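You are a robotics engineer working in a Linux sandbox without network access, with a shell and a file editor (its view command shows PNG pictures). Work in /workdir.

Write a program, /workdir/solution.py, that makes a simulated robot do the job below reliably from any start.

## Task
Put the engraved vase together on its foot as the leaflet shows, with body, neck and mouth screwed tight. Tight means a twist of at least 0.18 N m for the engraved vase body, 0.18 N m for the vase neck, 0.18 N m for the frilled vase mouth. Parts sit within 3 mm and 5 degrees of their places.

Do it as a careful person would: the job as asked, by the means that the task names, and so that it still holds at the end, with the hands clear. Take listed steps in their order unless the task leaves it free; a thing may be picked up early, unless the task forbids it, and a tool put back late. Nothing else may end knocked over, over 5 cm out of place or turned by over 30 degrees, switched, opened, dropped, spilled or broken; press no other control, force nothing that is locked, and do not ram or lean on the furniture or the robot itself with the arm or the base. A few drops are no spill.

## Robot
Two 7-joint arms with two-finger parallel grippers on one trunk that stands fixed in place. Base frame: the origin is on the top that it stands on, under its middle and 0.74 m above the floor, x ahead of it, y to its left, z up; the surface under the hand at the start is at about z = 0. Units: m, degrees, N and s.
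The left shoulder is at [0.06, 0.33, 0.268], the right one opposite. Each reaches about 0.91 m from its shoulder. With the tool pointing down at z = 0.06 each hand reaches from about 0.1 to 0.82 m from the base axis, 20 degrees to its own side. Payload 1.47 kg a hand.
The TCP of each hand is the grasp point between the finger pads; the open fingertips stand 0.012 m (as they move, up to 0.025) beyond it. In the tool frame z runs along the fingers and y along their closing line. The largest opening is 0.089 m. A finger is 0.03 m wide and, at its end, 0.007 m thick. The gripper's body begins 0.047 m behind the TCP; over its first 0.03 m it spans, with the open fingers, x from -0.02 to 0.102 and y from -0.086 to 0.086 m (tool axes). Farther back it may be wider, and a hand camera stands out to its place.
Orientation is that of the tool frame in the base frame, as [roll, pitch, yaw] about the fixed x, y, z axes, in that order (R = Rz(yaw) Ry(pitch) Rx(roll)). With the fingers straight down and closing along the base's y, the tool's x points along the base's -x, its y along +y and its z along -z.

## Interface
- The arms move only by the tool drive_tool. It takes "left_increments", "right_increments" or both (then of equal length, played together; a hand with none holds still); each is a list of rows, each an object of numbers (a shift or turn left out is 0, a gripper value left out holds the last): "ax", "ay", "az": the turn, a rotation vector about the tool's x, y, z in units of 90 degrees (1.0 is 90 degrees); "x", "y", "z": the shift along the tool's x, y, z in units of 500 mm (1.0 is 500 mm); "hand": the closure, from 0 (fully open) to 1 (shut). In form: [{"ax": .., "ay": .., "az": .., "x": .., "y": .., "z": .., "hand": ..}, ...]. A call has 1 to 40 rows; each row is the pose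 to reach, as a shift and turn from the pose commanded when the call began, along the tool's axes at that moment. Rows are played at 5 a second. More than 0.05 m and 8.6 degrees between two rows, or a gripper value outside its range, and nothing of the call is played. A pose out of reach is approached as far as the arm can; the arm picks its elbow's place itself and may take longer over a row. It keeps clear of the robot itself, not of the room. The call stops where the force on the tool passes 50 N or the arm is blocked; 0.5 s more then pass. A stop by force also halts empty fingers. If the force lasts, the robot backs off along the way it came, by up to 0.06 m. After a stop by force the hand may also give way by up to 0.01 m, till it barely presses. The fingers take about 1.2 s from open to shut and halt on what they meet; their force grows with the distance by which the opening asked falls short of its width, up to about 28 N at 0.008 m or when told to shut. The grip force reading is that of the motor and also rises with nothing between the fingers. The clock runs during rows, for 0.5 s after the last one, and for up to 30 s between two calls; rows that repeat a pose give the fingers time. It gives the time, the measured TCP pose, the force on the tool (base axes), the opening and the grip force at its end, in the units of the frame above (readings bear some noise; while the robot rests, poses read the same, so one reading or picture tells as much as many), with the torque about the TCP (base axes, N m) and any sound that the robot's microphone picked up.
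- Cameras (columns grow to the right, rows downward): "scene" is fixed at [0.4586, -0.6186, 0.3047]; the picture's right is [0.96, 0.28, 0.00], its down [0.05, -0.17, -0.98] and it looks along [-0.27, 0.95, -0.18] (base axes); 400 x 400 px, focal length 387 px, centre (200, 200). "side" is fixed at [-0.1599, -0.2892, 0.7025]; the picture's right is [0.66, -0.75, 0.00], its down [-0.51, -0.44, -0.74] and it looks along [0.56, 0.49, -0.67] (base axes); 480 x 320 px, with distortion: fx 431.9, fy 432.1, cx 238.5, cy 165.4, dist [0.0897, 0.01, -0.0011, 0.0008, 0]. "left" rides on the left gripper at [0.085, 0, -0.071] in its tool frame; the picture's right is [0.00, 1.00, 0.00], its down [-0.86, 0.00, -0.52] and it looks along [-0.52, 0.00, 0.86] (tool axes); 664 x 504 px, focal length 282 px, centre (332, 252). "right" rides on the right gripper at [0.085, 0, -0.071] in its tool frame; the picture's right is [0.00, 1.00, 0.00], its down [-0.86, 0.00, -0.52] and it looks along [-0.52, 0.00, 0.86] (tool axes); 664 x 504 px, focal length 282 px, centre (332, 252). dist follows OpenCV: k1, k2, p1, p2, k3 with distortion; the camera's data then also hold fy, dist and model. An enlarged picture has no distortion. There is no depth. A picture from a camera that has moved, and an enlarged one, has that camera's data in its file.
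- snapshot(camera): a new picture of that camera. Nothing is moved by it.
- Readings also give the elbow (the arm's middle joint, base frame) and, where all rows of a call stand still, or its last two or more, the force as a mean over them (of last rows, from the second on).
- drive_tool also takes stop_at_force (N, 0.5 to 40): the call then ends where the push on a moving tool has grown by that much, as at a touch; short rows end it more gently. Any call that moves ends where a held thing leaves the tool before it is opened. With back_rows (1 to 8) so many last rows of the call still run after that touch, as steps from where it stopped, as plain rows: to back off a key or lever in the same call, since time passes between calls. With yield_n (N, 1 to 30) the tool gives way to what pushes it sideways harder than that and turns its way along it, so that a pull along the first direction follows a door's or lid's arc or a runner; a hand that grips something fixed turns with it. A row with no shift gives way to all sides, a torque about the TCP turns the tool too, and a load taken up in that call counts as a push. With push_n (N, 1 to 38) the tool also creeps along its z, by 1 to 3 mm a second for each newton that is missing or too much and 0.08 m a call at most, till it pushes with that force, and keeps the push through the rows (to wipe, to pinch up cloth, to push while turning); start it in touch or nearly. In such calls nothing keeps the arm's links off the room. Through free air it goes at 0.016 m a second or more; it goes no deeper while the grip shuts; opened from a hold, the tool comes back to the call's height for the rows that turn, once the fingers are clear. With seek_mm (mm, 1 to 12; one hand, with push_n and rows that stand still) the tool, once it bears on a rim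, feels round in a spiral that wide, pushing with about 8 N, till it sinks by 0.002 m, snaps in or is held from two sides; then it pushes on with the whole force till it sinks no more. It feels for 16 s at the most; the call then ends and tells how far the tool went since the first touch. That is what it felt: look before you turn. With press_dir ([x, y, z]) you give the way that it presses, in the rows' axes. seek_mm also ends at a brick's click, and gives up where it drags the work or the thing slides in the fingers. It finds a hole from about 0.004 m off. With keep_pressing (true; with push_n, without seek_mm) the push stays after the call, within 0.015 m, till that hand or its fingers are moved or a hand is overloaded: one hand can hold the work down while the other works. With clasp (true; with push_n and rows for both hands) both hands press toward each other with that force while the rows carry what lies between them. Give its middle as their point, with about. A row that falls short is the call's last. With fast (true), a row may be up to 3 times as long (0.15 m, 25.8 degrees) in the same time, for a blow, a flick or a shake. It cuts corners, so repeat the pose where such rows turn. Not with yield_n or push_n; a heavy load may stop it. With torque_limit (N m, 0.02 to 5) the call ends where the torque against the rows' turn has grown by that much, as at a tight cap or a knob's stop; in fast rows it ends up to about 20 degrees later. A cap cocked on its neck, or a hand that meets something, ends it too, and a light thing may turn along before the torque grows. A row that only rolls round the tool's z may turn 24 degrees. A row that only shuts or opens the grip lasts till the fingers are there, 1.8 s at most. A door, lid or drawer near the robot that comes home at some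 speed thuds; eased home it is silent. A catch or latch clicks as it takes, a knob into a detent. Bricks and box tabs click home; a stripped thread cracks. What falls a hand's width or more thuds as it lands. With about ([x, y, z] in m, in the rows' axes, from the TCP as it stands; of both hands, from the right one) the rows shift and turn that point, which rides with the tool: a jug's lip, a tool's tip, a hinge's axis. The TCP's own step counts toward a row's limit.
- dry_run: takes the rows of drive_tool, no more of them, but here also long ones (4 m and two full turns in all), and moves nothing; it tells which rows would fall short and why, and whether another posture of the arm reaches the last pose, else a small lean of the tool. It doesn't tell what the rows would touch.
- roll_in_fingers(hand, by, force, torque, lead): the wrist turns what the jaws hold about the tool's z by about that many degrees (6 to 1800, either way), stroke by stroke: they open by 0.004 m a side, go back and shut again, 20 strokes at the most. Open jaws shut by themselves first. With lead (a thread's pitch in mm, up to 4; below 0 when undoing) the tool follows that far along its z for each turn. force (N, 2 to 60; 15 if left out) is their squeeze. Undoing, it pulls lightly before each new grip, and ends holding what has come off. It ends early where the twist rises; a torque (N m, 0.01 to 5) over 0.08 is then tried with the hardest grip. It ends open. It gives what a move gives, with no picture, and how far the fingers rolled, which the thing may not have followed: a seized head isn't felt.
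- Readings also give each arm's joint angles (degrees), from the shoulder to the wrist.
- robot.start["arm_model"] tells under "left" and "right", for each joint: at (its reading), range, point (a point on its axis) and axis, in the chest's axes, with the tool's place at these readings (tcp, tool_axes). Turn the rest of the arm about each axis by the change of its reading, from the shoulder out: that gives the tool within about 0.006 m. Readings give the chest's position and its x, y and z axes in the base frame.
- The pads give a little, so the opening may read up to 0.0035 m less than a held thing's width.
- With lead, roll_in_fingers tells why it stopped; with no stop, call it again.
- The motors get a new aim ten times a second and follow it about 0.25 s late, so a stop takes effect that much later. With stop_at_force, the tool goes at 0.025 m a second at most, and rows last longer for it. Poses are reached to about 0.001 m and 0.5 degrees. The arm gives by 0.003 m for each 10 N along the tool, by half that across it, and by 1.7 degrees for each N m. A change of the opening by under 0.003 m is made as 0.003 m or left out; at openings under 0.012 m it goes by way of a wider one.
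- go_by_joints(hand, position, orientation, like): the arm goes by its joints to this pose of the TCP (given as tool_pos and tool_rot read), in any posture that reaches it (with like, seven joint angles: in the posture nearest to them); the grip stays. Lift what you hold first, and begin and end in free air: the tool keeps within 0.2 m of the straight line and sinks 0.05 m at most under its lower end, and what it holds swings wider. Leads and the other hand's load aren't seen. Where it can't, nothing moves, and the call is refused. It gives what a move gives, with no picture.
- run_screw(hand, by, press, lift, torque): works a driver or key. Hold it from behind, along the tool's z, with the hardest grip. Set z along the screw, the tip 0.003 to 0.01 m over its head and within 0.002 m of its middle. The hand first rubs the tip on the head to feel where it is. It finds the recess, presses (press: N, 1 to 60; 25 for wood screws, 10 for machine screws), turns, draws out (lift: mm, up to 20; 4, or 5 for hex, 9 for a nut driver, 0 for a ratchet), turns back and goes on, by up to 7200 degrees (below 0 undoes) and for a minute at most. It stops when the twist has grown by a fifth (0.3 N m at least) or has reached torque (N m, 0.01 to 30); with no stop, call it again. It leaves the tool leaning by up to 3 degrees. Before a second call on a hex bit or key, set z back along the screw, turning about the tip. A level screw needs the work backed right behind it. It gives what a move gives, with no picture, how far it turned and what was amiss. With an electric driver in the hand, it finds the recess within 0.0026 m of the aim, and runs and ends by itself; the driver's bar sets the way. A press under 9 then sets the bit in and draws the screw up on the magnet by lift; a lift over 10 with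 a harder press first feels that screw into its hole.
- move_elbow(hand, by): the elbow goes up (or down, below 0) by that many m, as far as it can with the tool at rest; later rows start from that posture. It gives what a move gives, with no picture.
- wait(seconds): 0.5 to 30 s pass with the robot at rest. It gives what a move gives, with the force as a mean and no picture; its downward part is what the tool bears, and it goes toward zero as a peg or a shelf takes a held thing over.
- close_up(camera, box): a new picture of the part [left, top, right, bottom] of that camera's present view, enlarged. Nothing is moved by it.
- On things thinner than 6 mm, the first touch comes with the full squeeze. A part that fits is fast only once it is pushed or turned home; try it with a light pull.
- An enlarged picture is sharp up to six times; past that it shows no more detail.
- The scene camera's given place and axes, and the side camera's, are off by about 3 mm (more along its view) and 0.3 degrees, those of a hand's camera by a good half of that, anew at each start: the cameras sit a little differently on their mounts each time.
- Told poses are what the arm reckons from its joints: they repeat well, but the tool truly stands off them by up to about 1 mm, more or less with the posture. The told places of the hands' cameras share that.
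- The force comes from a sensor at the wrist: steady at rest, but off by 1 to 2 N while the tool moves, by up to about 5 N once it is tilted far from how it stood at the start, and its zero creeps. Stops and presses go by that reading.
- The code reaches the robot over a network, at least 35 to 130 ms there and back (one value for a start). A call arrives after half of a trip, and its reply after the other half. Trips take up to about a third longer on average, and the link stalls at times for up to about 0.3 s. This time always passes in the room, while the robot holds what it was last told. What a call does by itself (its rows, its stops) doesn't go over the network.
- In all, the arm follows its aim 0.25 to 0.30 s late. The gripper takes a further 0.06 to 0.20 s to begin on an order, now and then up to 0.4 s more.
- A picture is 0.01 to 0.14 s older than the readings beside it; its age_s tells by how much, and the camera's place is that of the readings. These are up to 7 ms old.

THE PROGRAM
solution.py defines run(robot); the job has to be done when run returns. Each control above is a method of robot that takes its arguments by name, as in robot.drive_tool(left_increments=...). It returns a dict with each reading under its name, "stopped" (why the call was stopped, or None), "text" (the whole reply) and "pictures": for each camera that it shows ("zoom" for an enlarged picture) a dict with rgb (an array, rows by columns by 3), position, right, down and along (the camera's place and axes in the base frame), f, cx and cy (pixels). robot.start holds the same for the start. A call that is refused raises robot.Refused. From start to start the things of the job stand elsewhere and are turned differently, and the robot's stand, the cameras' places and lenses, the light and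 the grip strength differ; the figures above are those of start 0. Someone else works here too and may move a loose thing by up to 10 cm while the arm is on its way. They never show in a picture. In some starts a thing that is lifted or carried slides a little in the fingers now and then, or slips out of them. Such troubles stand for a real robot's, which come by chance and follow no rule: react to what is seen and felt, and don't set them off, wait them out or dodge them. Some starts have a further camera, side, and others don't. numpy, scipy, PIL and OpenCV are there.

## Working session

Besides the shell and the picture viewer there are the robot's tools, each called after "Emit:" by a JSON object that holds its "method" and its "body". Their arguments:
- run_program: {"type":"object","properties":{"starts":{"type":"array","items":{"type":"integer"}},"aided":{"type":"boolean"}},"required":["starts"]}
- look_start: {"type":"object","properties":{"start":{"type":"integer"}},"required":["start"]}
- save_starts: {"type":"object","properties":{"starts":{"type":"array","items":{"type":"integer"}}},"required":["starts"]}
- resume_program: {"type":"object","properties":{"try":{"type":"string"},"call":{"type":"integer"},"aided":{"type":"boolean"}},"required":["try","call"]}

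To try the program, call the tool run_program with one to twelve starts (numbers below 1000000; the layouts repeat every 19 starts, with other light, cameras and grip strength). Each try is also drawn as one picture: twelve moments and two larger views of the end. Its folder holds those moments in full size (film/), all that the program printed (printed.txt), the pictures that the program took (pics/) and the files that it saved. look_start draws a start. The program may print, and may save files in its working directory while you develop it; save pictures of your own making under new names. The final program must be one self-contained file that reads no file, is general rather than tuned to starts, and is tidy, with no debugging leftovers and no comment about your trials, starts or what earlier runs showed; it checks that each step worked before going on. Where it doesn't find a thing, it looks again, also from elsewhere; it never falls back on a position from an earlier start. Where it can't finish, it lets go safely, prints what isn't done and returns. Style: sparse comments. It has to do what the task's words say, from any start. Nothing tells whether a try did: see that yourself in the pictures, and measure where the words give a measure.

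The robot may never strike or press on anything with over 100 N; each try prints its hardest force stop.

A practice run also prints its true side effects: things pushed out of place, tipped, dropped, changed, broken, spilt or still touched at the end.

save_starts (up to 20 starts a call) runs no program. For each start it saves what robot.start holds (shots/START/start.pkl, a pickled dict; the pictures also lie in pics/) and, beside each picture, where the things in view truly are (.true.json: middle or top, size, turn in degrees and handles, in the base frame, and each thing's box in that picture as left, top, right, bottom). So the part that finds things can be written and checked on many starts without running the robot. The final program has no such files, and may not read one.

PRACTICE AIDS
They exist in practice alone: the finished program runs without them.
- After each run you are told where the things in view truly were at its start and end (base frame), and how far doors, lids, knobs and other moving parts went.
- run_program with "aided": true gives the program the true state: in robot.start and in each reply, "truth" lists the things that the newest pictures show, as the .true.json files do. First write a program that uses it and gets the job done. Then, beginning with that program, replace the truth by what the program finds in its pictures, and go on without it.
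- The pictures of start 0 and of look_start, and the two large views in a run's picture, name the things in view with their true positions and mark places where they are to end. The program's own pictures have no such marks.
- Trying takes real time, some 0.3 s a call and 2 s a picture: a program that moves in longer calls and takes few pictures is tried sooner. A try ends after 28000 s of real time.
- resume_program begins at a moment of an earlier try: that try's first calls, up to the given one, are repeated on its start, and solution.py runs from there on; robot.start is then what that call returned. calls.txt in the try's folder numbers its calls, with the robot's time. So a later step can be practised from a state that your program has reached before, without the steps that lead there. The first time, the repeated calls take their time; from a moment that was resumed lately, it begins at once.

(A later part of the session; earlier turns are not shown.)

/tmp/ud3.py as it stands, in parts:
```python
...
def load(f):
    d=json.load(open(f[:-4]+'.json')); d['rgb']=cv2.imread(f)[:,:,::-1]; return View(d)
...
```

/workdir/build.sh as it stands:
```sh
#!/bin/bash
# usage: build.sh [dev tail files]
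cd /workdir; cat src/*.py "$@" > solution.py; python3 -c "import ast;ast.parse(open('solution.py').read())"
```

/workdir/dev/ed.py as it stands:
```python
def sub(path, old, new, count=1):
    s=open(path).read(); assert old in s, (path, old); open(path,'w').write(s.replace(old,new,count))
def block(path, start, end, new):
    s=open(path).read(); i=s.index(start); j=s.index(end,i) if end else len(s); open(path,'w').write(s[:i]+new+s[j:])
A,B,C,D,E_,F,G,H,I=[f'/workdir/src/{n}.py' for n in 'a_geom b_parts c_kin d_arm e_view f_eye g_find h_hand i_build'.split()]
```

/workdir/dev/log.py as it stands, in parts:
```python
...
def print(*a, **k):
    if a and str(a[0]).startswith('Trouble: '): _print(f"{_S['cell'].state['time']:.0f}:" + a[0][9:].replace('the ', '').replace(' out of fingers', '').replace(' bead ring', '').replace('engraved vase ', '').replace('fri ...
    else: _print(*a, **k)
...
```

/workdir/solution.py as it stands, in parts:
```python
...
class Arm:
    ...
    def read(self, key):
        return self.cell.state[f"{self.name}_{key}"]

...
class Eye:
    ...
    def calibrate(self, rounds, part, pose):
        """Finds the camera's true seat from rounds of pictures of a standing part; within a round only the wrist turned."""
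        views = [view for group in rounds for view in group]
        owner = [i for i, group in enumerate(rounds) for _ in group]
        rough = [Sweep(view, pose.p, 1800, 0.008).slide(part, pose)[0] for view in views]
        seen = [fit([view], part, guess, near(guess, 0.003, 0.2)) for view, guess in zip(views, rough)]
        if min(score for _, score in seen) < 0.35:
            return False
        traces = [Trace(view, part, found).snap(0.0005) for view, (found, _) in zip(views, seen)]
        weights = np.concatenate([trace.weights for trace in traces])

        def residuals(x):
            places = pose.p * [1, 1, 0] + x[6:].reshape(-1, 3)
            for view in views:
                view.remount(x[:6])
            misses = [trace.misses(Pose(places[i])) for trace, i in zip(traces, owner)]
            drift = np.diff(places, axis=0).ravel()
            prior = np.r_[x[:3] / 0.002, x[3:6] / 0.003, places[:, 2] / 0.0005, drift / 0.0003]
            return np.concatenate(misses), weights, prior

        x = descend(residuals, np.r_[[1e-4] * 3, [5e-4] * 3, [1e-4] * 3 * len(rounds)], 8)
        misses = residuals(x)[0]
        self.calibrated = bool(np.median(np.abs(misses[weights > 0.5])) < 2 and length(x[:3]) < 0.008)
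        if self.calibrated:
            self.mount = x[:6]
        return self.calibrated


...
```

```bash
cd /workdir; ./build.sh; python3 -m pyflakes solution.py 2>&1 | head; awk 'length>120{print FILENAME": "FNR": "length}' solution.py; python3 - <<'E'
import ast,re,collections
s=open('solution.py').read(); t=ast.parse(s)
names=collections.Counter(re.findall(r'[A-Za-z_][A-Za-z_0-9]*',s))
for n in ast.walk(t):
    if isinstance(n,(ast.FunctionDef,ast.ClassDef)) and names[n.name]<2: print('unused def',n.name)
    if isinstance(n,ast.Name) and isinstance(n.ctx,ast.Store) and names[n.id]<2: print('unused',n.id,n.lineno)
    if isinstance(n,ast.Attribute) and isinstance(n.ctx,ast.Store) and names[n.attr]<2: print('unused attr',n.attr,n.lineno)
print(len(s.split('\n')), [l for l in s.split('\n') if re.search(r'open\(|truth|pickle|imwrite|trial|debug',l)])
E
grep -n "print(" solution.py; cat src/e_view.py
```

```text
python3.13: No module named pyflakes
solution.py: 988: 124
2039 []
2019:            print(f"Trouble: {error}")
2037:        print(f"Trouble: {error}")
2038:    print("Not done: " + "; ".join(text for _, _, text in steps) if steps else "The vase is together and tight.")


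# ---------------------------------------------------------------- pictures

class View:
    """A picture with its camera; for a hand's camera also the tool's pose and opening."""

    def __init__(self, picture, tool=None, width=FULL, mount=np.zeros(6)):
        self.rgb = picture["rgb"]
        self.image = 255 * (self.rgb.astype(np.float32) / 255) ** 0.75
        self.size = np.array(self.rgb.shape[1::-1])
        self.f, self.centre = picture["f"], np.array([picture["cx"], picture["cy"]]) - 0.5
        axes = np.array([picture["right"], picture["down"], picture["along"]]).T
        self.told = np.array(picture["position"]), Rotation.from_matrix(axes).as_matrix()
        self.tool, self.width, self.own = tool, width, None
        self.remount(mount)

    def remount(self, mount):
        """Applies the measured shift and turn of the camera on its mount."""
        self.eye = self.told[0] + self.told[1] @ mount[:3]
        self.R = self.told[1] @ Rotation.from_rotvec(mount[3:]).as_matrix()

    def project(self, points):
        d = (points - self.eye) @ self.R
        return self.centre + self.f * d[..., :2] / np.maximum(d[..., 2:], 1e-3)

    def rays(self, pixels):
        d = (np.asarray(pixels, float) - self.centre) / self.f
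        return unit(np.concatenate([d, np.ones_like(d[..., :1])], -1) @ self.R.T)

    def on_level(self, pixels, height):
        rays = self.rays(pixels)
        return self.eye + rays * (height - self.eye[2]) / np.minimum(rays[..., 2:], -1e-3)

    def scale(self, point):
        """Pixels a metre at a point."""
        return self.f / max((point - self.eye) @ self.R[:, 2], 1e-3)

    def inside(self, pixels, border=2):
        return ((pixels >= border) & (pixels <= self.size - 1 - border)).all(-1)

    def sample(self, pixels):
        pixels = pixels.astype(np.float32)
        return cv2.remap(self.image, pixels[..., 0], pixels[..., 1], cv2.INTER_LINEAR, borderMode=cv2.BORDER_REPLICATE)

    def behind_hand(self, points, margin=0.0015):
        """Which points the camera's own gripper hides."""
        hidden = np.zeros(points.shape[:-1], bool)
        if self.tool is None:
            return hidden
        p, R = self.tool
        eye, ray = (self.eye - p) @ R, (points - self.eye) @ R + 1e-12
        half, tip = self.width / 2, fingertip(self.width)
        boxes = [((-0.03, -0.055, -0.2), (0.022, 0.055, -0.047))]
        for s in (-1, 1):
            boxes += [((-0.016, s * (half + 0.001), tip - 0.04), (0.016, s * (half + 0.008), tip)),
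                      ((-0.009, s * (half + 0.001), tip - 0.055), (0.009, s * (half + 0.019), tip - 0.008)),
                      ((-0.010, s * min(half, 0.008), -0.06), (0.010, s * (half + 0.045), tip - 0.052))]
        for a, b in boxes:
            near, far = (np.minimum(a, b) - margin - eye) / ray, (np.maximum(a, b) + margin - eye) / ray
            enter, leave = np.minimum(near, far).max(-1), np.maximum(near, far).min(-1)
            hidden |= (enter < leave) & (enter < 1) & (leave > 0)
        return hidden

    def gripper_mask(self, pixels):
        """Which pixels show the camera's own gripper."""
        grid = np.stack(np.meshgrid(*(np.arange(0, n + 4, 4) for n in self.size)), -1)
        if self.own is None:
            self.own = self.behind_hand(self.eye + self.rays(grid), 0.004)
        u, v = np.moveaxis(np.round(np.clip(pixels, 0, self.size - 1) / 4).astype(int), -1, 0)
        return self.own[v, u]


class Trace:
    """A part's edges as a view should show them at a pose, and where the picture has them."""

    def __init__(self, view, part, pose, screens=(), spacing=2.5):
        self.view, self.scale = view, view.scale(pose.at(part.height / 2))
        points, tangents, outline = part.edges(pose, view.eye, max(0.0008, spacing / self.scale))
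        pixels = view.project(points)
        keep = view.inside(pixels, 4) & ~view.behind_hand(points) & (points[:, 2] > -0.003)
        open_to_eye = ~part.hides(pose, points, view.eye)
        keep &= open_to_eye
        for other, its_pose in screens:
            keep[keep] = ~other.hides(its_pose, points[keep], view.eye)
        self.share = keep.sum() / max(open_to_eye.sum(), 1)
        if keep.any():
            self.scale = view.scale(points[keep].mean(0))
        self.points, self.pixels, self.outline = points[keep], pixels[keep], outline[keep]
        self.along = unit(view.project(self.points + 1e-4 * tangents[keep]) - self.pixels)
        self.normals = self.along[:, ::-1] * [1, -1]
        self.pose = pose

    def strengths(self, reach):
        """Sharp contrast across each edge point, for offsets of -reach to reach pixels."""
        offsets = np.arange(-reach - 4, reach + 4.5, 0.5)
        across = self.pixels[:, None] + offsets[:, None] * self.normals[:, None]
        spread = (-2, -1, 0, 1, 2) if self.scale > 2500 else (-1, 0, 1)
        colours = np.mean([self.view.sample(across + k * self.along[:, None]) for k in spread], 0)
        slope = np.linalg.norm(ndimage.gaussian_filter1d(colours, 1.6, axis=1, order=1), axis=-1) * 2
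        flank = np.minimum(slope[:, :-16], slope[:, 16:])
        return offsets[8:-8], np.maximum(slope[:, 8:-8] - 0.7 * flank, 0), slope[:, 8:-8]

    def snap(self, reach):
        """Finds the picture's edge next to each point, within reach (m)."""
        reach = int(np.clip(np.ceil(reach * self.scale), 2, 60))
        offsets, sharp, slope = self.strengths(reach)
        peak = np.zeros_like(sharp, bool)
        peak[:, 1:-1] = (slope[:, 1:-1] >= slope[:, :-2]) & (slope[:, 1:-1] > slope[:, 2:])
        merit = peak * sharp / (sharp + 8) * np.exp(-(offsets / reach) ** 2)
        rows, best = np.arange(len(merit)), np.clip(merit.argmax(1), 1, len(offsets) - 2)
        a, b, c = (slope[rows, best + k] for k in (-1, 0, 1))
        self.offsets = offsets[best] + 0.25 * np.clip((a - c) / np.minimum(a - 2 * b + c, -1e-6), -1, 1)
        contrast = sharp[rows, best] * peak[rows, best]
        self.weights = contrast ** 2 / (contrast ** 2 + 16)
        self.noise = np.hypot(0.35, 0.00008 * self.scale)
        return self

    def misses(self, pose):
        """How far the edges would lie from the picture's at another pose, in units of their noise."""
        points = pose.p + (self.points - self.pose.p) @ align(self.pose.axis, pose.axis).T
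        return (((self.view.project(points) - self.pixels) * self.normals).sum(1) - self.offsets) / self.noise

    def support(self):
        """The share of the edges that the picture bears out."""
        if len(self.points) < 8:
            return 0.0
        self.snap(0.001)
        agree = self.weights * np.exp(-(self.offsets / (2.5 * self.noise)) ** 2)
        return float(np.average(agree, weights=np.where(self.outline, 1.0, 0.4)))


def nudged(pose, change):
    return Pose(pose.p + change[:3], pose.axis + frame(pose.axis)[:, :2] @ change[3:5])


def descend(residuals, steps, rounds=3):
    """Gauss-Newton from zero. residuals(x) gives edge misses, their weights and prior terms."""
    x = np.zeros(len(steps))
    for _ in range(rounds):
        misses, weights, prior = residuals(x)
        spread = max(1.5, 2 * np.median(np.abs(misses[weights > 0.3]))) if (weights > 0.3).any() else 1.5
        w = np.r_[np.sqrt(weights / (1 + (misses / spread) ** 2) ** 2 / 8), np.ones(len(prior))]
        now = np.r_[misses, prior]
        J = np.column_stack([np.concatenate(residuals(x + d)[::2]) - now for d in np.diag(steps)]) * w[:, None]
        x -= steps * np.linalg.solve(J.T @ J + 1e-6 * np.eye(len(x)), J.T @ (w * now))
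    return x


class Sweep:
    """A view's edges by direction, at a scale (pixels a metre at a point), for sliding parts over."""

    def __init__(self, view, point, scale, reach):
        self.view, self.shrink = view, min(1.0, scale / view.scale(point))
        self.n = n = int(np.ceil(reach * view.scale(point) * self.shrink))
        small = cv2.resize(view.image, None, fx=self.shrink, fy=self.shrink, interpolation=cv2.INTER_AREA)
        small = cv2.GaussianBlur(small, (0, 0), 0.7)
        gx, gy = (cv2.Sobel(small, cv2.CV_32F, *d) / 8 for d in ((1, 0), (0, 1)))
        whole = (gx * gx + gy * gy).sum(2)
        maps = []
        for a, b, _ in map(heading, np.arange(16) * 11.25):
            across = ((a * gx + b * gy) ** 2).sum(2)
            edge = (np.maximum(5 * across - 4 * whole, 0) / (whole + 30)).astype(np.float32)
            maps.append(np.pad(edge - 0.6 * cv2.GaussianBlur(edge, (0, 0), 3), n + 1))
        self.windows = np.lib.stride_tricks.sliding_window_view(np.array(maps), (2 * n + 1,) * 2, (1, 2))

    def slide(self, part, pose, screens=()):
        """The pose, shifted across the line of sight or along the table, whose edges lie best on the picture's."""
        trace = Trace(self.view, part, pose, screens, 2.0 / self.shrink)
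        if len(trace.points) < 8:
            return pose, 0.0
        view, centre = self.view, trace.points.mean(0)
        u, v = (np.round((trace.pixels + 0.5) * self.shrink - 0.5).astype(int) + 1).T
        way = np.round(np.degrees(np.arctan2(*trace.normals.T[::-1])) / 11.25).astype(int) % 16
        weights = np.where(trace.outline, 1.0, 0.5)
        total = np.tensordot(weights / weights.sum(), self.windows[way, v, u], 1)
        shift = (np.array(np.unravel_index(total.argmax(), total.shape)[::-1]) - self.n) / self.shrink
        ray = view.rays(view.project(centre) + shift)
        normal = UP if ray[2] < -0.5 else ray
        moved = view.eye + ray * ((centre - view.eye) @ normal) / (ray @ normal)
        return Pose(pose.p + moved - centre, pose.axis), float(total.max())


def fit(views, part, pose, prior, reach=0.002, screens=()):
    """Lays a part's edges on the pictures. Gives its pose and the share of edges borne out."""
    screens = {view: screens.get(view, ()) if isinstance(screens, dict) else screens for view in views}
    for share in (1.0, 0.7, 0.5, 0.3, 0.2, 0.2):
        traces = [t for t in (Trace(v, part, pose, screens[v]) for v in views) if len(t.points) >= 8]
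        if not traces:
            return pose, 0.0
        weights = np.concatenate([t.snap(max(0.0005, reach * share)).weights for t in traces])

        def residuals(x):
            moved = nudged(pose, x)
            return np.concatenate([t.misses(moved) for t in traces]), weights, prior(moved)

        pose = nudged(pose, descend(residuals, np.array([1e-4] * 3 + [2e-3] * 2)))
    return pose, float(np.mean([Trace(v, part, pose, screens[v]).support() for v in views]))


def near(pose, shift, tilt):
    """A prior that keeps a fit near a pose: shift in m for each axis, tilt in degrees."""
    return lambda new: np.r_[(new.p - pose.p) / shift, (new.axis - pose.axis) / np.radians(tilt)]


def resting(part, tilt, pose):
    """A prior that keeps a part on the table at its tilt of rest."""
    def prior(new):
        lean = angle(new.axis, UP) - tilt
        return np.r_[(new.p - pose.p)[:2] / 0.006, (new.p[2] - part.rest_height(tilt)) / 0.0007, lean / 0.3,
                     (new.axis - pose.axis) / (0.1 if 10 < tilt < 170 else 0.004)]
    return prior
```

```bash
cd /workdir; python3 - <<'E'
import sys; sys.path.insert(0,'dev')
from ed import *
sub(F,'"""Finds the camera\'s true seat from rounds of pictures of a standing part; within a round only the wrist turned."""','"""Finds the camera\'s true seat from rounds of pictures of a standing part, the wrist rolling in each."""')
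E
./build.sh; awk 'length>120{print FILENAME": "FNR": "length}' solution.py; rm -rf src_054; cp -r src src_054; md5sum solution.py
```

```text
f8caf14bac6da268bebf27066ffcdb55  solution.py
```

Emit:
{"method": "run_program", "body": {"starts": [500,501,502,503,504,505,506,507,508,509,510,511]}}

```text
start 500: the program ran to its end; ended at 1015 s after 690 calls; force stops 0; side effects: none; picture: runs/054_start500/film.png
truly, at the start (base frame, m): vase foot middle [0.339, 0.171, 0.019], turned -10.0 degrees; wide bead ring middle [0.325, -0.079, 0.006], turned -51.0 degrees; vase shoulder middle [0.217, 0.047, 0.013], turned 103.0 degrees; reeded bead ring middle [0.396, 0.03, 0.005], turned 69.0 degrees; small bead ring middle [0.212, -0.164, 0.006], turned -45.0 degrees; engraved vase body middle [0.137, 0.15, 0.025], turned 110.0 degrees; vase neck middle [0.509, 0.152, 0.013], turned -4.0 degrees; frilled vase mouth middle [0.18, 0.261, 0.02], turned 118.0 degrees; leaflet middle [0.656, 0.064, 0.133], turned -92.0 degrees
truly, at the end (base frame, m): vase foot middle [0.337, 0.177, 0.019], turned -50.0 degrees; wide bead ring middle [0.337, 0.176, 0.022], turned 79.0 degrees; vase shoulder middle [0.337, 0.177, 0.149], turned 161.0 degrees; reeded bead ring middle [0.337, 0.176, 0.166], turned -168.0 degrees; small bead ring middle [0.337, 0.176, 0.203], turned 113.0 degrees; engraved vase body middle [0.337, 0.177, 0.105], turned 149.0 degrees; vase neck middle [0.337, 0.177, 0.195], turned -123.0 degrees; frilled vase mouth middle [0.337, 0.177, 0.229], turned -36.0 degrees; polished show vase middle [0.705, 0.61, 0.201], turned -90.0 degrees
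Trouble: the reeded bead ring is not where it was
Trouble: the small bead ring slipped out of the fingers
The vase is together and tight.

start 501: the program ran to its end; ended at 1673 s after 1365 calls; force stops 0; side effects: none; picture: runs/054_start501/film.png
truly, at the start (base frame, m): vase foot middle [0.302, 0.338, 0.019], turned 20.0 degrees; wide bead ring middle [0.212, 0.031, 0.006], turned -175.0 degrees; vase shoulder middle [0.373, 0.013, 0.013], turned -116.0 degrees; reeded bead ring middle [0.424, 0.413, 0.005], turned -61.0 degrees; small bead ring middle [0.367, 0.181, 0.006], turned -104.0 degrees; engraved vase body middle [0.129, 0.478, 0.025], turned -29.0 degrees; vase neck middle [0.26, -0.054, 0.013], turned 47.0 degrees; frilled vase mouth middle [0.443, 0.322, 0.02], turned -104.0 degrees; leaflet middle [0.632, 0.257, 0.133], turned -88.0 degrees
truly, at the end (base frame, m): vase foot middle [0.368, -0.141, 0.019], turned -50.0 degrees; wide bead ring middle [0.367, -0.141, 0.022], turned -149.0 degrees; vase shoulder middle [0.367, -0.141, 0.15], turned -2.0 degrees; reeded bead ring middle [0.367, -0.141, 0.166], turned -45.0 degrees; small bead ring middle [0.367, -0.141, 0.203], turned -14.0 degrees; engraved vase body middle [0.368, -0.141, 0.105], turned -16.0 degrees; vase neck middle [0.368, -0.141, 0.195], turned -40.0 degrees; frilled vase mouth middle [0.368, -0.141, 0.229], turned -87.0 degrees; dented tin middle [0.325, -1.05, 0.024], turned -90.0 degrees; polished show vase middle [0.705, 0.76, 0.201], turned -90.0 degrees
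Trouble: the engraved vase body took a twist of only 0.20 N m
Trouble: the engraved vase body took a twist of only 0.16 N m
Trouble: the fingers missed the small bead ring
The vase is together and tight.

start 502: the program ran to its end; ended at 915 s after 676 calls; force stops 0; side effects: sv reeded was dropped, not set down; picture: runs/054_start502/film.png
truly, at the start (base frame, m): vase foot middle [0.441, -0.083, 0.019], turned -173.0 degrees; wide bead ring middle [0.361, -0.06, 0.006], turned -84.0 degrees; vase shoulder middle [0.408, -0.192, 0.013], turned 45.0 degrees; reeded bead ring middle [0.253, 0.086, 0.005], turned -127.0 degrees; small bead ring middle [0.354, 0.054, 0.006], turned 86.0 degrees; engraved vase body middle [0.271, 0.404, 0.025], turned -157.0 degrees; vase neck middle [0.248, -0.086, 0.013], turned -92.0 degrees; frilled vase mouth middle [0.287, 0.191, 0.02], turned 46.0 degrees; leaflet middle [0.608, 0.092, 0.133], turned -95.0 degrees
truly, at the end (base frame, m): vase foot middle [0.446, -0.078, 0.019], turned 158.0 degrees; wide bead ring middle [0.447, -0.078, 0.022], turned 33.0 degrees; vase shoulder middle [0.446, -0.078, 0.149], turned 82.0 degrees; reeded bead ring middle [0.492, -0.069, 0.013], turned -16.0 degrees; small bead ring middle [0.354, 0.054, 0.006], turned 86.0 degrees; engraved vase body middle [0.446, -0.078, 0.105], turned 47.0 degrees; vase neck middle [0.273, -0.094, 0.013], turned -12.0 degrees; frilled vase mouth middle [0.287, 0.191, 0.02], turned 46.0 degrees; polished show vase middle [0.655, 0.66, 0.201], turned -90.0 degrees
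Trouble: the reeded bead ring slipped out of the fingers
Trouble: the reeded bead ring slipped out of the fingers
Trouble: the reeded bead ring slipped out of the fingers
Trouble: the reeded bead ring is not on its seat
Trouble: the reeded bead ring is not on its seat
Trouble: the reeded bead ring is not on its seat
Trouble: the reeded bead ring is not on its seat
Trouble: the reeded bead ring is not on its seat
Not done: put on the reeded bead ring; put on the vase neck; screw the vase neck tight; put on the small bead ring; put on the frilled vase mouth; screw the frilled vase mouth tight

start 503: the program ran to its end; ended at 842 s after 557 calls; force stops 0; side effects: none; picture: runs/054_start503/film.png
truly, at the start (base frame, m): vase foot middle [0.408, 0.265, 0.019], turned -104.0 degrees; wide bead ring middle [0.321, 0.243, 0.006], turned -149.0 degrees; vase shoulder middle [0.403, -0.003, 0.013], turned 123.0 degrees; reeded bead ring middle [0.351, 0.346, 0.005], turned 49.0 degrees; small bead ring middle [0.238, 0.002, 0.006], turned -8.0 degrees; engraved vase body middle [0.347, 0.165, 0.025], turned -158.0 degrees; vase neck middle [0.431, 0.059, 0.013], turned -100.0 degrees; frilled vase mouth middle [0.213, 0.153, 0.02], turned -7.0 degrees; leaflet middle [0.649, 0.269, 0.133], turned -96.0 degrees
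truly, at the end (base frame, m): vase foot middle [0.417, 0.263, 0.019], turned -148.0 degrees; wide bead ring middle [0.417, 0.263, 0.022], turned -128.0 degrees; vase shoulder middle [0.417, 0.263, 0.149], turned -147.0 degrees; reeded bead ring middle [0.417, 0.263, 0.166], turned 80.0 degrees; small bead ring middle [0.417, 0.263, 0.203], turned 96.0 degrees; engraved vase body middle [0.417, 0.263, 0.105], turned 7.0 degrees; vase neck middle [0.417, 0.263, 0.195], turned 179.0 degrees; frilled vase mouth middle [0.417, 0.263, 0.229], turned 66.0 degrees; polished show vase middle [0.705, 0.76, 0.201], turned -90.0 degrees
The vase is together and tight.

start 504: the program ran to its end; ended at 912 s after 620 calls; force stops 0; side effects: none; picture: runs/054_start504/film.png
truly, at the start (base frame, m): vase foot middle [0.168, 0.235, 0.019], turned -56.0 degrees; wide bead ring middle [0.442, 0.175, 0.006], turned 15.0 degrees; vase shoulder middle [0.389, 0.089, 0.013], turned -92.0 degrees; reeded bead ring middle [0.297, 0.27, 0.005], turned 64.0 degrees; small bead ring middle [0.249, 0.189, 0.006], turned -104.0 degrees; engraved vase body middle [0.456, 0.513, 0.025], turned -158.0 degrees; vase neck middle [0.339, 0.19, 0.013], turned -19.0 degrees; frilled vase mouth middle [0.264, 0.365, 0.02], turned -62.0 degrees; leaflet middle [0.614, 0.164, 0.133], turned -92.0 degrees; polished show vase middle [0.655, 0.76, 0.201], turned -90.0 degrees
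truly, at the end (base frame, m): vase foot middle [0.234, 0.023, 0.019], turned -71.0 degrees; wide bead ring middle [0.234, 0.024, 0.022], turned 106.0 degrees; vase shoulder middle [0.234, 0.023, 0.149], turned 30.0 degrees; reeded bead ring middle [0.233, 0.023, 0.166], turned 125.0 degrees; small bead ring middle [0.234, 0.023, 0.203], turned 19.0 degrees; engraved vase body middle [0.234, 0.023, 0.105], turned 115.0 degrees; vase neck middle [0.234, 0.023, 0.195], turned 28.0 degrees; frilled vase mouth middle [0.234, 0.023, 0.229], turned -53.0 degrees; polished show vase middle [0.655, 0.76, 0.201], turned -90.0 degrees; dented tin middle [0.275, -1.05, 0.024], turned -90.0 degrees
The vase is together and tight.

start 505: the program ran to its end; ended at 1401 s after 999 calls; force stops 0; side effects: none; picture: runs/054_start505/film.png
truly, at the start (base frame, m): vase foot middle [0.237, 0.137, 0.019], turned 81.0 degrees; wide bead ring middle [0.421, -0.151, 0.006], turned -121.0 degrees; vase shoulder middle [0.246, -0.045, 0.013], turned -100.0 degrees; reeded bead ring middle [0.071, 0.187, 0.005], turned 2.0 degrees; small bead ring middle [0.401, -0.026, 0.006], turned 127.0 degrees; engraved vase body middle [0.281, 0.443, 0.025], turned 2.0 degrees; vase neck middle [0.388, 0.059, 0.013], turned -174.0 degrees; frilled vase mouth middle [0.415, 0.193, 0.02], turned -167.0 degrees; leaflet middle [0.576, 0.241, 0.133], turned -93.0 degrees
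truly, at the end (base frame, m): vase foot middle [0.275, 0.112, 0.019], turned 30.0 degrees; wide bead ring middle [0.275, 0.111, 0.022], turned -57.0 degrees; vase shoulder middle [0.275, 0.112, 0.149], turned 20.0 degrees; reeded bead ring middle [0.274, 0.111, 0.166], turned 93.0 degrees; small bead ring middle [0.275, 0.111, 0.203], turned -138.0 degrees; engraved vase body middle [0.275, 0.112, 0.105], turned 37.0 degrees; vase neck middle [0.275, 0.112, 0.195], turned -48.0 degrees; frilled vase mouth middle [0.275, 0.112, 0.229], turned 160.0 degrees
Trouble: the vase foot slipped out of the fingers
Trouble: the reeded bead ring slipped out of the fingers
Trouble: the reeded bead ring is not on its seat
Trouble: the reeded bead ring is not on its seat
Trouble: the reeded bead ring slipped out of the fingers
Trouble: the vase neck slipped out of the fingers
Trouble: the fingers missed the frilled vase mouth
The vase is together and tight.

start 506: the program ran to its end; ended at 961 s after 660 calls; force stops 0; side effects: none; picture: runs/054_start506/film.png
truly, at the start (base frame, m): vase foot middle [0.2, 0.045, 0.019], turned 77.0 degrees; wide bead ring middle [0.298, 0.096, 0.006], turned 100.0 degrees; vase shoulder middle [0.322, -0.176, 0.013], turned 93.0 degrees; reeded bead ring middle [0.371, 0.196, 0.005], turned 60.0 degrees; small bead ring middle [0.337, 0.005, 0.006], turned 101.0 degrees; engraved vase body middle [0.393, 0.384, 0.025], turned 29.0 degrees; vase neck middle [0.246, -0.059, 0.013], turned 59.0 degrees; frilled vase mouth middle [0.436, 0.096, 0.02], turned -20.0 degrees; leaflet middle [0.619, -0.063, 0.133], turned -88.0 degrees; rouge can middle [0.695, -0.5, 0.021], turned -110.0 degrees
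truly, at the end (base frame, m): vase foot middle [0.206, 0.056, 0.019], turned 20.0 degrees; wide bead ring middle [0.206, 0.056, 0.022], turned 122.0 degrees; vase shoulder middle [0.206, 0.056, 0.149], turned -149.0 degrees; reeded bead ring middle [0.205, 0.057, 0.166], turned -166.0 degrees; small bead ring middle [0.205, 0.056, 0.203], turned -178.0 degrees; engraved vase body middle [0.206, 0.056, 0.105], turned -70.0 degrees; vase neck middle [0.206, 0.056, 0.195], turned 73.0 degrees; frilled vase mouth middle [0.206, 0.056, 0.229], turned 31.0 degrees; polished show vase middle [0.705, 0.61, 0.201], turned -90.0 degrees
The vase is together and tight.

start 507: the program ran to its end; ended at 1054 s after 745 calls; force stops 0; side effects: none; picture: runs/054_start507/film.png
truly, at the start (base frame, m): vase foot middle [0.138, -0.119, 0.019], turned -26.0 degrees; wide bead ring middle [0.42, -0.036, 0.006], turned -123.0 degrees; vase shoulder middle [0.432, 0.169, 0.013], turned -15.0 degrees; reeded bead ring middle [0.207, 0.101, 0.005], turned -81.0 degrees; small bead ring middle [0.335, -0.091, 0.006], turned -66.0 degrees; engraved vase body middle [0.287, 0.244, 0.025], turned 165.0 degrees; vase neck middle [0.305, -0.024, 0.013], turned -124.0 degrees; frilled vase mouth middle [0.364, 0.405, 0.02], turned 87.0 degrees; leaflet middle [0.614, 0.231, 0.133], turned -93.0 degrees; rouge can middle [0.645, -0.4, 0.021], turned -110.0 degrees
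truly, at the end (base frame, m): vase foot middle [0.334, 0.089, 0.019], turned -54.0 degrees; wide bead ring middle [0.334, 0.09, 0.022], turned -26.0 degrees; vase shoulder middle [0.334, 0.089, 0.149], turned 24.0 degrees; reeded bead ring middle [0.334, 0.088, 0.166], turned 41.0 degrees; small bead ring middle [0.334, 0.088, 0.203], turned 118.0 degrees; engraved vase body middle [0.334, 0.089, 0.105], turned 31.0 degrees; vase neck middle [0.334, 0.089, 0.195], turned 112.0 degrees; frilled vase mouth middle [0.334, 0.089, 0.229], turned 51.0 degrees; polished show vase middle [0.655, 0.71, 0.201], turned -90.0 degrees
The vase is together and tight.

start 508: the program ran to its end; ended at 1180 s after 825 calls; force stops 0; side effects: sv small was dropped, not set down; picture: runs/054_start508/film.png
truly, at the start (base frame, m): vase foot middle [0.419, 0.276, 0.019], turned 93.0 degrees; wide bead ring middle [0.287, -0.129, 0.006], turned -101.0 degrees; vase shoulder middle [0.21, -0.181, 0.013], turned 179.0 degrees; reeded bead ring middle [0.417, 0.181, 0.005], turned -140.0 degrees; small bead ring middle [0.368, -0.317, 0.006], turned 14.0 degrees; engraved vase body middle [0.366, 0.388, 0.025], turned -2.0 degrees; vase neck middle [0.428, -0.192, 0.013], turned -145.0 degrees; frilled vase mouth middle [0.381, -0.06, 0.02], turned 70.0 degrees; leaflet middle [0.592, -0.038, 0.133], turned -96.0 degrees
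truly, at the end (base frame, m): vase foot middle [0.424, 0.275, 0.019], turned 22.0 degrees; wide bead ring middle [0.423, 0.276, 0.022], turned 145.0 degrees; vase shoulder middle [0.424, 0.275, 0.149], turned -49.0 degrees; reeded bead ring middle [0.424, 0.275, 0.166], turned -68.0 degrees; small bead ring middle [0.424, 0.274, 0.203], turned 0.0 degrees; engraved vase body middle [0.424, 0.275, 0.105], turned -5.0 degrees; vase neck middle [0.424, 0.275, 0.195], turned -146.0 degrees; frilled vase mouth middle [0.424, 0.275, 0.229], turned 162.0 degrees; polished show vase middle [0.655, 0.56, 0.201], turned -90.0 degrees
Trouble: the wide bead ring slipped out of the fingers
Trouble: the engraved vase body slipped out of the fingers
Trouble: the engraved vase body slipped out of the fingers
Trouble: the small bead ring slipped out of the fingers
Trouble: the small bead ring is not on its seat
Trouble: the small bead ring slipped out of the fingers
Trouble: no hand could take the small bead ring as it lay
Trouble: no hand could take the small bead ring as it lay
Trouble: no hand could take the small bead ring as it lay
Trouble: no hand could take the small bead ring as it lay
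Trouble: no hand could take the small bead ring as it lay
Trouble: no hand could take the small bead ring as it lay
Trouble: no hand could take the small bead ring as it lay
The vase is together and tight.

start 509: the program ran to its end; ended at 971 s after 662 calls; force stops 0; side effects: none; picture: runs/054_start509/film.png
truly, at the start (base frame, m): vase foot middle [0.307, 0.198, 0.019], turned 65.0 degrees; wide bead ring middle [0.096, 0.096, 0.006], turned 180.0 degrees; vase shoulder middle [0.217, 0.269, 0.013], turned -5.0 degrees; reeded bead ring middle [0.362, 0.35, 0.005], turned 42.0 degrees; small bead ring middle [0.31, 0.013, 0.006], turned 6.0 degrees; engraved vase body middle [0.368, 0.484, 0.025], turned -37.0 degrees; vase neck middle [0.2, 0.064, 0.013], turned -59.0 degrees; frilled vase mouth middle [0.085, 0.463, 0.02], turned -95.0 degrees; leaflet middle [0.619, 0.172, 0.133], turned -89.0 degrees; polished show vase middle [0.655, 0.81, 0.201], turned -90.0 degrees
truly, at the end (base frame, m): vase foot middle [0.347, 0.133, 0.019], turned -15.0 degrees; wide bead ring middle [0.348, 0.132, 0.022], turned -147.0 degrees; vase shoulder middle [0.348, 0.132, 0.149], turned -141.0 degrees; reeded bead ring middle [0.348, 0.132, 0.166], turned 65.0 degrees; small bead ring middle [0.348, 0.132, 0.203], turned 58.0 degrees; engraved vase body middle [0.347, 0.132, 0.105], turned 53.0 degrees; vase neck middle [0.347, 0.132, 0.195], turned -136.0 degrees; frilled vase mouth middle [0.347, 0.132, 0.229], turned -75.0 degrees; dented tin middle [0.275, -1.0, 0.024], turned -90.0 degrees
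The vase is together and tight.

start 510: the program ran to its end; ended at 1031 s after 728 calls; force stops 0; side effects: none; picture: runs/054_start510/film.png
truly, at the start (base frame, m): vase foot middle [0.337, 0.336, 0.019], turned 121.0 degrees; wide bead ring middle [0.505, 0.296, 0.006], turned -146.0 degrees; vase shoulder middle [0.495, 0.088, 0.013], turned -178.0 degrees; reeded bead ring middle [0.482, 0.461, 0.005], turned 137.0 degrees; small bead ring middle [0.203, 0.136, 0.006], turned -94.0 degrees; engraved vase body middle [0.395, 0.158, 0.025], turned -88.0 degrees; vase neck middle [0.272, 0.227, 0.013], turned -65.0 degrees; frilled vase mouth middle [0.169, 0.264, 0.02], turned 142.0 degrees; leaflet middle [0.661, 0.314, 0.133], turned -91.0 degrees
truly, at the end (base frame, m): vase foot middle [0.292, 0.021, 0.019], turned -10.0 degrees; wide bead ring middle [0.292, 0.021, 0.022], turned -98.0 degrees; vase shoulder middle [0.292, 0.022, 0.149], turned -43.0 degrees; reeded bead ring middle [0.292, 0.021, 0.166], turned 178.0 degrees; small bead ring middle [0.292, 0.021, 0.203], turned -51.0 degrees; engraved vase body middle [0.292, 0.021, 0.105], turned 25.0 degrees; vase neck middle [0.292, 0.021, 0.195], turned 179.0 degrees; frilled vase mouth middle [0.292, 0.021, 0.229], turned 169.0 degrees; dented tin middle [0.325, -1.05, 0.024], turned -90.0 degrees; polished show vase middle [0.705, 0.76, 0.201], turned -90.0 degrees
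The vase is together and tight.

start 511: the program ran to its end; ended at 845 s after 549 calls; force stops 0; side effects: none; picture: runs/054_start511/film.png
truly, at the start (base frame, m): vase foot middle [0.404, 0.187, 0.019], turned 3.0 degrees; wide bead ring middle [0.38, 0.033, 0.006], turned -54.0 degrees; vase shoulder middle [0.216, -0.042, 0.013], turned -139.0 degrees; reeded bead ring middle [0.195, 0.099, 0.005], turned 114.0 degrees; small bead ring middle [0.509, -0.02, 0.006], turned -138.0 degrees; engraved vase body middle [0.226, 0.239, 0.025], turned 163.0 degrees; vase neck middle [0.278, -0.308, 0.013], turned 62.0 degrees; frilled vase mouth middle [0.297, 0.071, 0.02], turned -8.0 degrees; leaflet middle [0.662, -0.066, 0.133], turned -93.0 degrees
truly, at the end (base frame, m): vase foot middle [0.41, 0.188, 0.019], turned -34.0 degrees; wide bead ring middle [0.41, 0.188, 0.022], turned -10.0 degrees; vase shoulder middle [0.41, 0.188, 0.149], turned -16.0 degrees; reeded bead ring middle [0.41, 0.188, 0.166], turned -146.0 degrees; small bead ring middle [0.41, 0.188, 0.203], turned -84.0 degrees; engraved vase body middle [0.41, 0.188, 0.105], turned 21.0 degrees; vase neck middle [0.41, 0.188, 0.195], turned -115.0 degrees; frilled vase mouth middle [0.41, 0.188, 0.229], turned 56.0 degrees; polished show vase middle [0.705, 0.61, 0.201], turned -90.0 degrees
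The vase is together and tight.
```

```bash
cd /workdir; ls runs/054_start502 runs/054_start502/pics | head -20; ls runs/054_start502/pics | wc -l; tail -3 runs/054_start502/calls.txt
```

```text
runs/054_start502:
calls.txt
film
film.png
pics
printed.txt
solution.py

runs/054_start502/pics:
000_left.json
000_left.png
000_right.json
000_right.png
000_scene.json
000_scene.png
000_side.json
000_side.png
005_left.json
005_left.png
006_zoom.json
594
674 908.2 s close_up
675 913.0 s go_by_joints
676 915.3 s go_by_joints
```

View /workdir/runs/054_start502/film.png

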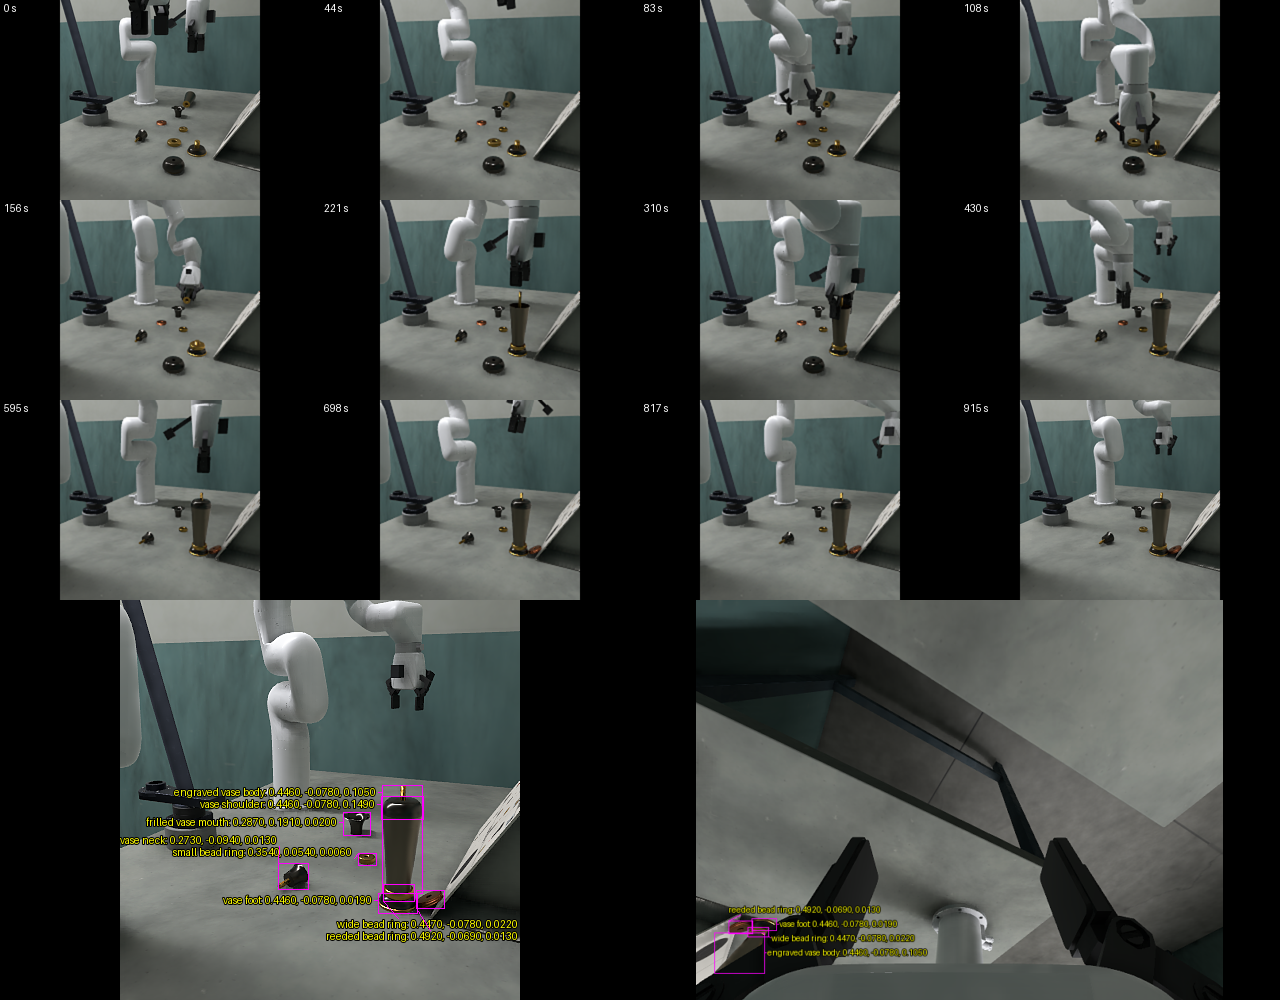

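```bash
cd /workdir; echo "_S['limit'] = 2500" > dev/lim2.py; ./build.sh dev/util.py dev/log.py dev/lim2.py; cat lg.sh
```

```text
#!/bin/bash
# lg.sh RUN : outline of a log ; lg.sh RUN from to : calls between sim times
f=/workdir/runs/$1/log.txt
if [ -z "$2" ]; then grep -v '^ *[0-9.]* #[0-9]* *\. ' $f | grep -v '> survey\|> scan\|> fetch\|> site\|< {\|> calib' | sed 's/   */ /g; s/ centre .* true/ true/; s/engraved vase //; s/ bead ring//;s/frilled vase //' | cut -c1-${W:-170}
else awk -v a=$2 -v b=$3 '$1>=a && $1<=b' $f | sed 's/   */ /g; s/stopped in row/STOP/; s/(left hand)//; s/(right hand)//; s/the force on the tool changed.*/force/; s/the torque grew.*/torque/; s/stop_at_force/saf/; s/torque_limit/tl/; s/ drive//; s/, /,/g' | cut -c1-${W:-220}; fi
```

Emit:
{"method": "run_program", "body": {"starts": [502,508], "aided": true}}

```text
start 502: the program ran to its end; ended at 1102 s after 669 calls; force stops 0; side effects: none; picture: runs/055_start502/film.png
truly, at the start (base frame, m): vase foot middle [0.441, -0.083, 0.019], turned -173.0 degrees; wide bead ring middle [0.361, -0.06, 0.006], turned -84.0 degrees; vase shoulder middle [0.408, -0.192, 0.013], turned 45.0 degrees; reeded bead ring middle [0.253, 0.086, 0.005], turned -127.0 degrees; small bead ring middle [0.354, 0.054, 0.006], turned 86.0 degrees; engraved vase body middle [0.271, 0.404, 0.025], turned -157.0 degrees; vase neck middle [0.248, -0.086, 0.013], turned -92.0 degrees; frilled vase mouth middle [0.287, 0.191, 0.02], turned 46.0 degrees; leaflet middle [0.608, 0.092, 0.133], turned -95.0 degrees
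truly, at the end (base frame, m): vase foot middle [0.452, -0.08, 0.019], turned 132.0 degrees; wide bead ring middle [0.452, -0.08, 0.022], turned 9.0 degrees; vase shoulder middle [0.452, -0.08, 0.149], turned -179.0 degrees; reeded bead ring middle [0.451, -0.08, 0.166], turned -34.0 degrees; small bead ring middle [0.451, -0.079, 0.203], turned 131.0 degrees; engraved vase body middle [0.452, -0.08, 0.105], turned 20.0 degrees; vase neck middle [0.452, -0.08, 0.195], turned -156.0 degrees; frilled vase mouth middle [0.452, -0.08, 0.229], turned 63.0 degrees; polished show vase middle [0.655, 0.66, 0.201], turned -90.0 degrees
 body twist 0.39; 596:vase neck is not where it was; 658:no clear way for right arm; 700:no clear way for right arm;  neck twist 0.3; mouth twist 0.31; The vase is together and tight.
t 1101.8

start 508: the program ran to its end; ended at 843 s after 598 calls; force stops 0; side effects: none; picture: runs/055_start508/film.png
truly, at the start (base frame, m): vase foot middle [0.419, 0.276, 0.019], turned 93.0 degrees; wide bead ring middle [0.287, -0.129, 0.006], turned -101.0 degrees; vase shoulder middle [0.21, -0.181, 0.013], turned 179.0 degrees; reeded bead ring middle [0.417, 0.181, 0.005], turned -140.0 degrees; small bead ring middle [0.368, -0.317, 0.006], turned 14.0 degrees; engraved vase body middle [0.366, 0.388, 0.025], turned -2.0 degrees; vase neck middle [0.428, -0.192, 0.013], turned -145.0 degrees; frilled vase mouth middle [0.381, -0.06, 0.02], turned 70.0 degrees; leaflet middle [0.592, -0.038, 0.133], turned -96.0 degrees
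truly, at the end (base frame, m): vase foot middle [0.426, 0.277, 0.019], turned 21.0 degrees; wide bead ring middle [0.425, 0.278, 0.022], turned 6.0 degrees; vase shoulder middle [0.426, 0.277, 0.149], turned -25.0 degrees; reeded bead ring middle [0.426, 0.277, 0.166], turned -68.0 degrees; small bead ring middle [0.426, 0.278, 0.203], turned 138.0 degrees; engraved vase body middle [0.426, 0.277, 0.105], turned -84.0 degrees; vase neck middle [0.426, 0.277, 0.195], turned -113.0 degrees; frilled vase mouth middle [0.426, 0.277, 0.229], turned 164.0 degrees; polished show vase middle [0.655, 0.56, 0.201], turned -90.0 degrees
 body twist 0.3;  neck twist 0.29; mouth twist 0.3; The vase is together and tight.
t 843.2
```

```bash
cd /workdir; cat > dev/seq.py <<'E'
import sys,json,glob,numpy as np
run,a,b=sys.argv[1],float(sys.argv[2]),float(sys.argv[3]); out=[]
for l in open(f'runs/{run}/calls.txt'):
    w=l.split()
    if len(w)<4 or not w[0].isdigit() or not a<=float(w[1])<=b: continue
    s={'drive_tool':'d','go_by_joints':'g','close_up':'c','snapshot':'S','wait':'w'}.get(w[3],w[3])
    if s in 'cS':
        f=glob.glob(f'runs/{run}/pics/{int(w[0]):03d}_*.json')
        j=json.load(open(f[0])) if f else {}
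        p=j.get('position') or j.get('pos')
        s=f"\n{s}#{w[0]}@{float(w[1]):.0f}{np.round(p,2) if p else ''} "
    out.append(s)
txt=''.join(out).split('\n'); last=None
for l in txt:
    k=l[l.find('['):l.find(']')]
    if k==last and l.endswith('] '): continue
    last=k; print(l,end='')
print()
E
python3 dev/seq.py 054_start502 415 600; echo; ./lg.sh 055_start502 | awk '$1>=560 && $1<=760' | cut -c1-150
```

```text
dgggggc#274@430 dc#276@432 dddddc#282@440 ggggggS#289@452 c#290@454 c#291@455 c#292@458 c#293@459 c#294@461 dggc#298@468 dddddc#304@476[0.41 0.1  0.52] ggdc#308@481 dgggggS#315@493 c#316@493[0.32 0.14 0.17] c#317@494 c#318@495 c#319@496 dgdc#323@506 dc#325@508 dc#327@510 dc#329@512[0.42 0.38 0.52] ggggc#336@525 c#337@526 c#338@526 gS#340@530 c#341@530 c#342@531 c#343@531 c#344@531 gS#346@535 c#347@535 c#348@535 ggggS#353@545 c#354@545 c#355@545 c#356@545 c#357@546[ 0.42 -0.15  0.52] gc#362@549 c#363@549 c#364@549 gggS#368@555[ 0.37 -0.06  0.33] c#369@555 gggS#373@562 c#374@562 c#375@562 ggggS#380@570[0.46 0.16 0.41] c#382@571 c#383@571[0.35 0.6  0.42] c#384@571[0.35 0.6  0.42] gc#388@575 c#389@575 c#390@575[0.36 0.32 0.48] gggS#394@583 c#395@583 c#396@584 c#397@584[ 0.36 -0.17  0.49] c#398@584[ 0.36 -0.17  0.48] dggggdc#405@598[ 0.44 -0.15  0.41] d

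 560.5 #354 [41] look_in_hand vase neck ([256.8 -89.1 66.8] [ 0.838 -0.521 -0.161]) [0.72, 0.82, 0.82, 0.82, 0.82, 0.82, 0.3, 0.16, 0.21, 0.19, 0.18, 
 560.5 #354 > put_down right 
 568.3 #358 [42] look_in_hand vase neck ([254.1 -31.8 35.2] [0.01 0.046 0.999]) [0.6, 0.92, 0.92, 0.92, 0.92, 0.92, 0.92, 0.92, 0.92, 0.92, 0.51, 0.92
 580.0 #364 > pick left vase neck 
 595.7 #372 !! look_at Trouble('the vase neck is not where it was') 
 595.7 #372 [43] look_at vase neck ([241.2 -82.6 -0. ] [ 0. -0. 1.]) [0.01] true ([0.208, -0.163, 0.025], 93.0, 0) 
 595.7 #372 > recover vase neck the vase neck is not where it was
 598.6 #379 > put_on vase neck
 598.6 #379 > pick left vase neck 
 607.2 #382 [44] look_at vase neck ([ 201.3 -174.6 0.5] [ 0.001 -0.002 1. ]) [0.84] true ([0.201, -0.175, 0.025], 91.0, 0) 
 615.0 #388 [45] look_in_hand vase neck ([ 202.3 -174.1 61. ] [ 0.002 -0.004 1. ]) [0.93, 0.93, 0.93] true ([0.202, -0.175, 0.085], 91.0, 0) in hand (
 618.3 #389 > lower_on_stud left
 621.9 #393 [46] look_down vase ([450.7 -78.5 -1.1] [-0.001 0.001 1. ]) [0.55, 0.55, 0.55] true ([0.45, -0.079, 0.019], 141.0, 0) 
 621.9 #394 [47] look_in_hand vase neck ([451.2 -78.3 230. ] [0.003 0.009 1. ]) [0.48, 0.6, 0.93, 0.42, 0.6, 0.93, 0.93, 0.72, 0.51, 0.43, 0.26, 0.93]
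 647.8 #406 [48] look_down vase neck ([450.6 -77.8 173.9] [ 0. -0.001 1. ]) [0.83, 0.83, 0.83] true ([0.45, -0.079, 0.198], -30.0, 0) 
 647.8 #406 YAWS vase neck {'foot': (138, 19.0), 'body': (26, 105.0), 'neck': (-30, 198.0), 'mout': (46, 20.0)}
 647.8 #406 > tighten vase neck
 655.5 #412 [49] look_down vase neck ([450.7 -77.7 174.1] [ 0.001 -0. 1. ]) [0.83, 0.83, 0.83] true ([0.45, -0.079, 0.198], -30.0, 0) 
 655.5 #412 YAWS vase neck {'foot': (138, 19.0), 'body': (26, 105.0), 'neck': (-30, 198.0), 'mout': (46, 20.0)}
 658.3 #413 !! hold_body NoWay('no clear way for the right arm') 
 658.3 #413 > recover vase neck no clear way for the right arm
 688.0 #415 > tighten vase neck
 699.0 #421 [50] look_down vase neck ([450.7 -77.8 174.1] [ 0.001 -0.001 1. ]) [0.82, 0.82, 0.82] true ([0.45, -0.079, 0.198], -30.0, 0) 
 699.0 #421 YAWS vase neck {'foot': (138, 19.0), 'body': (26, 105.0), 'neck': (-30, 198.0), 'mout': (46, 20.0)}
 700.4 #422 !! hold_body NoWay('no clear way for the right arm') 
 700.4 #422 > recover vase neck no clear way for the right arm
 724.6 #429 > tighten vase neck
 742.6 #437 [51] look_down vase neck ([451.2 -79.5 174.4] [0.001 0.001 1. ]) [0.78, 0.78, 0.78] true ([0.45, -0.079, 0.198], -30.0, 0) 
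 742.6 #437 YAWS vase neck {'foot': (138, 19.0), 'body': (26, 105.0), 'neck': (-30, 198.0), 'mout': (46, 20.0)}
```

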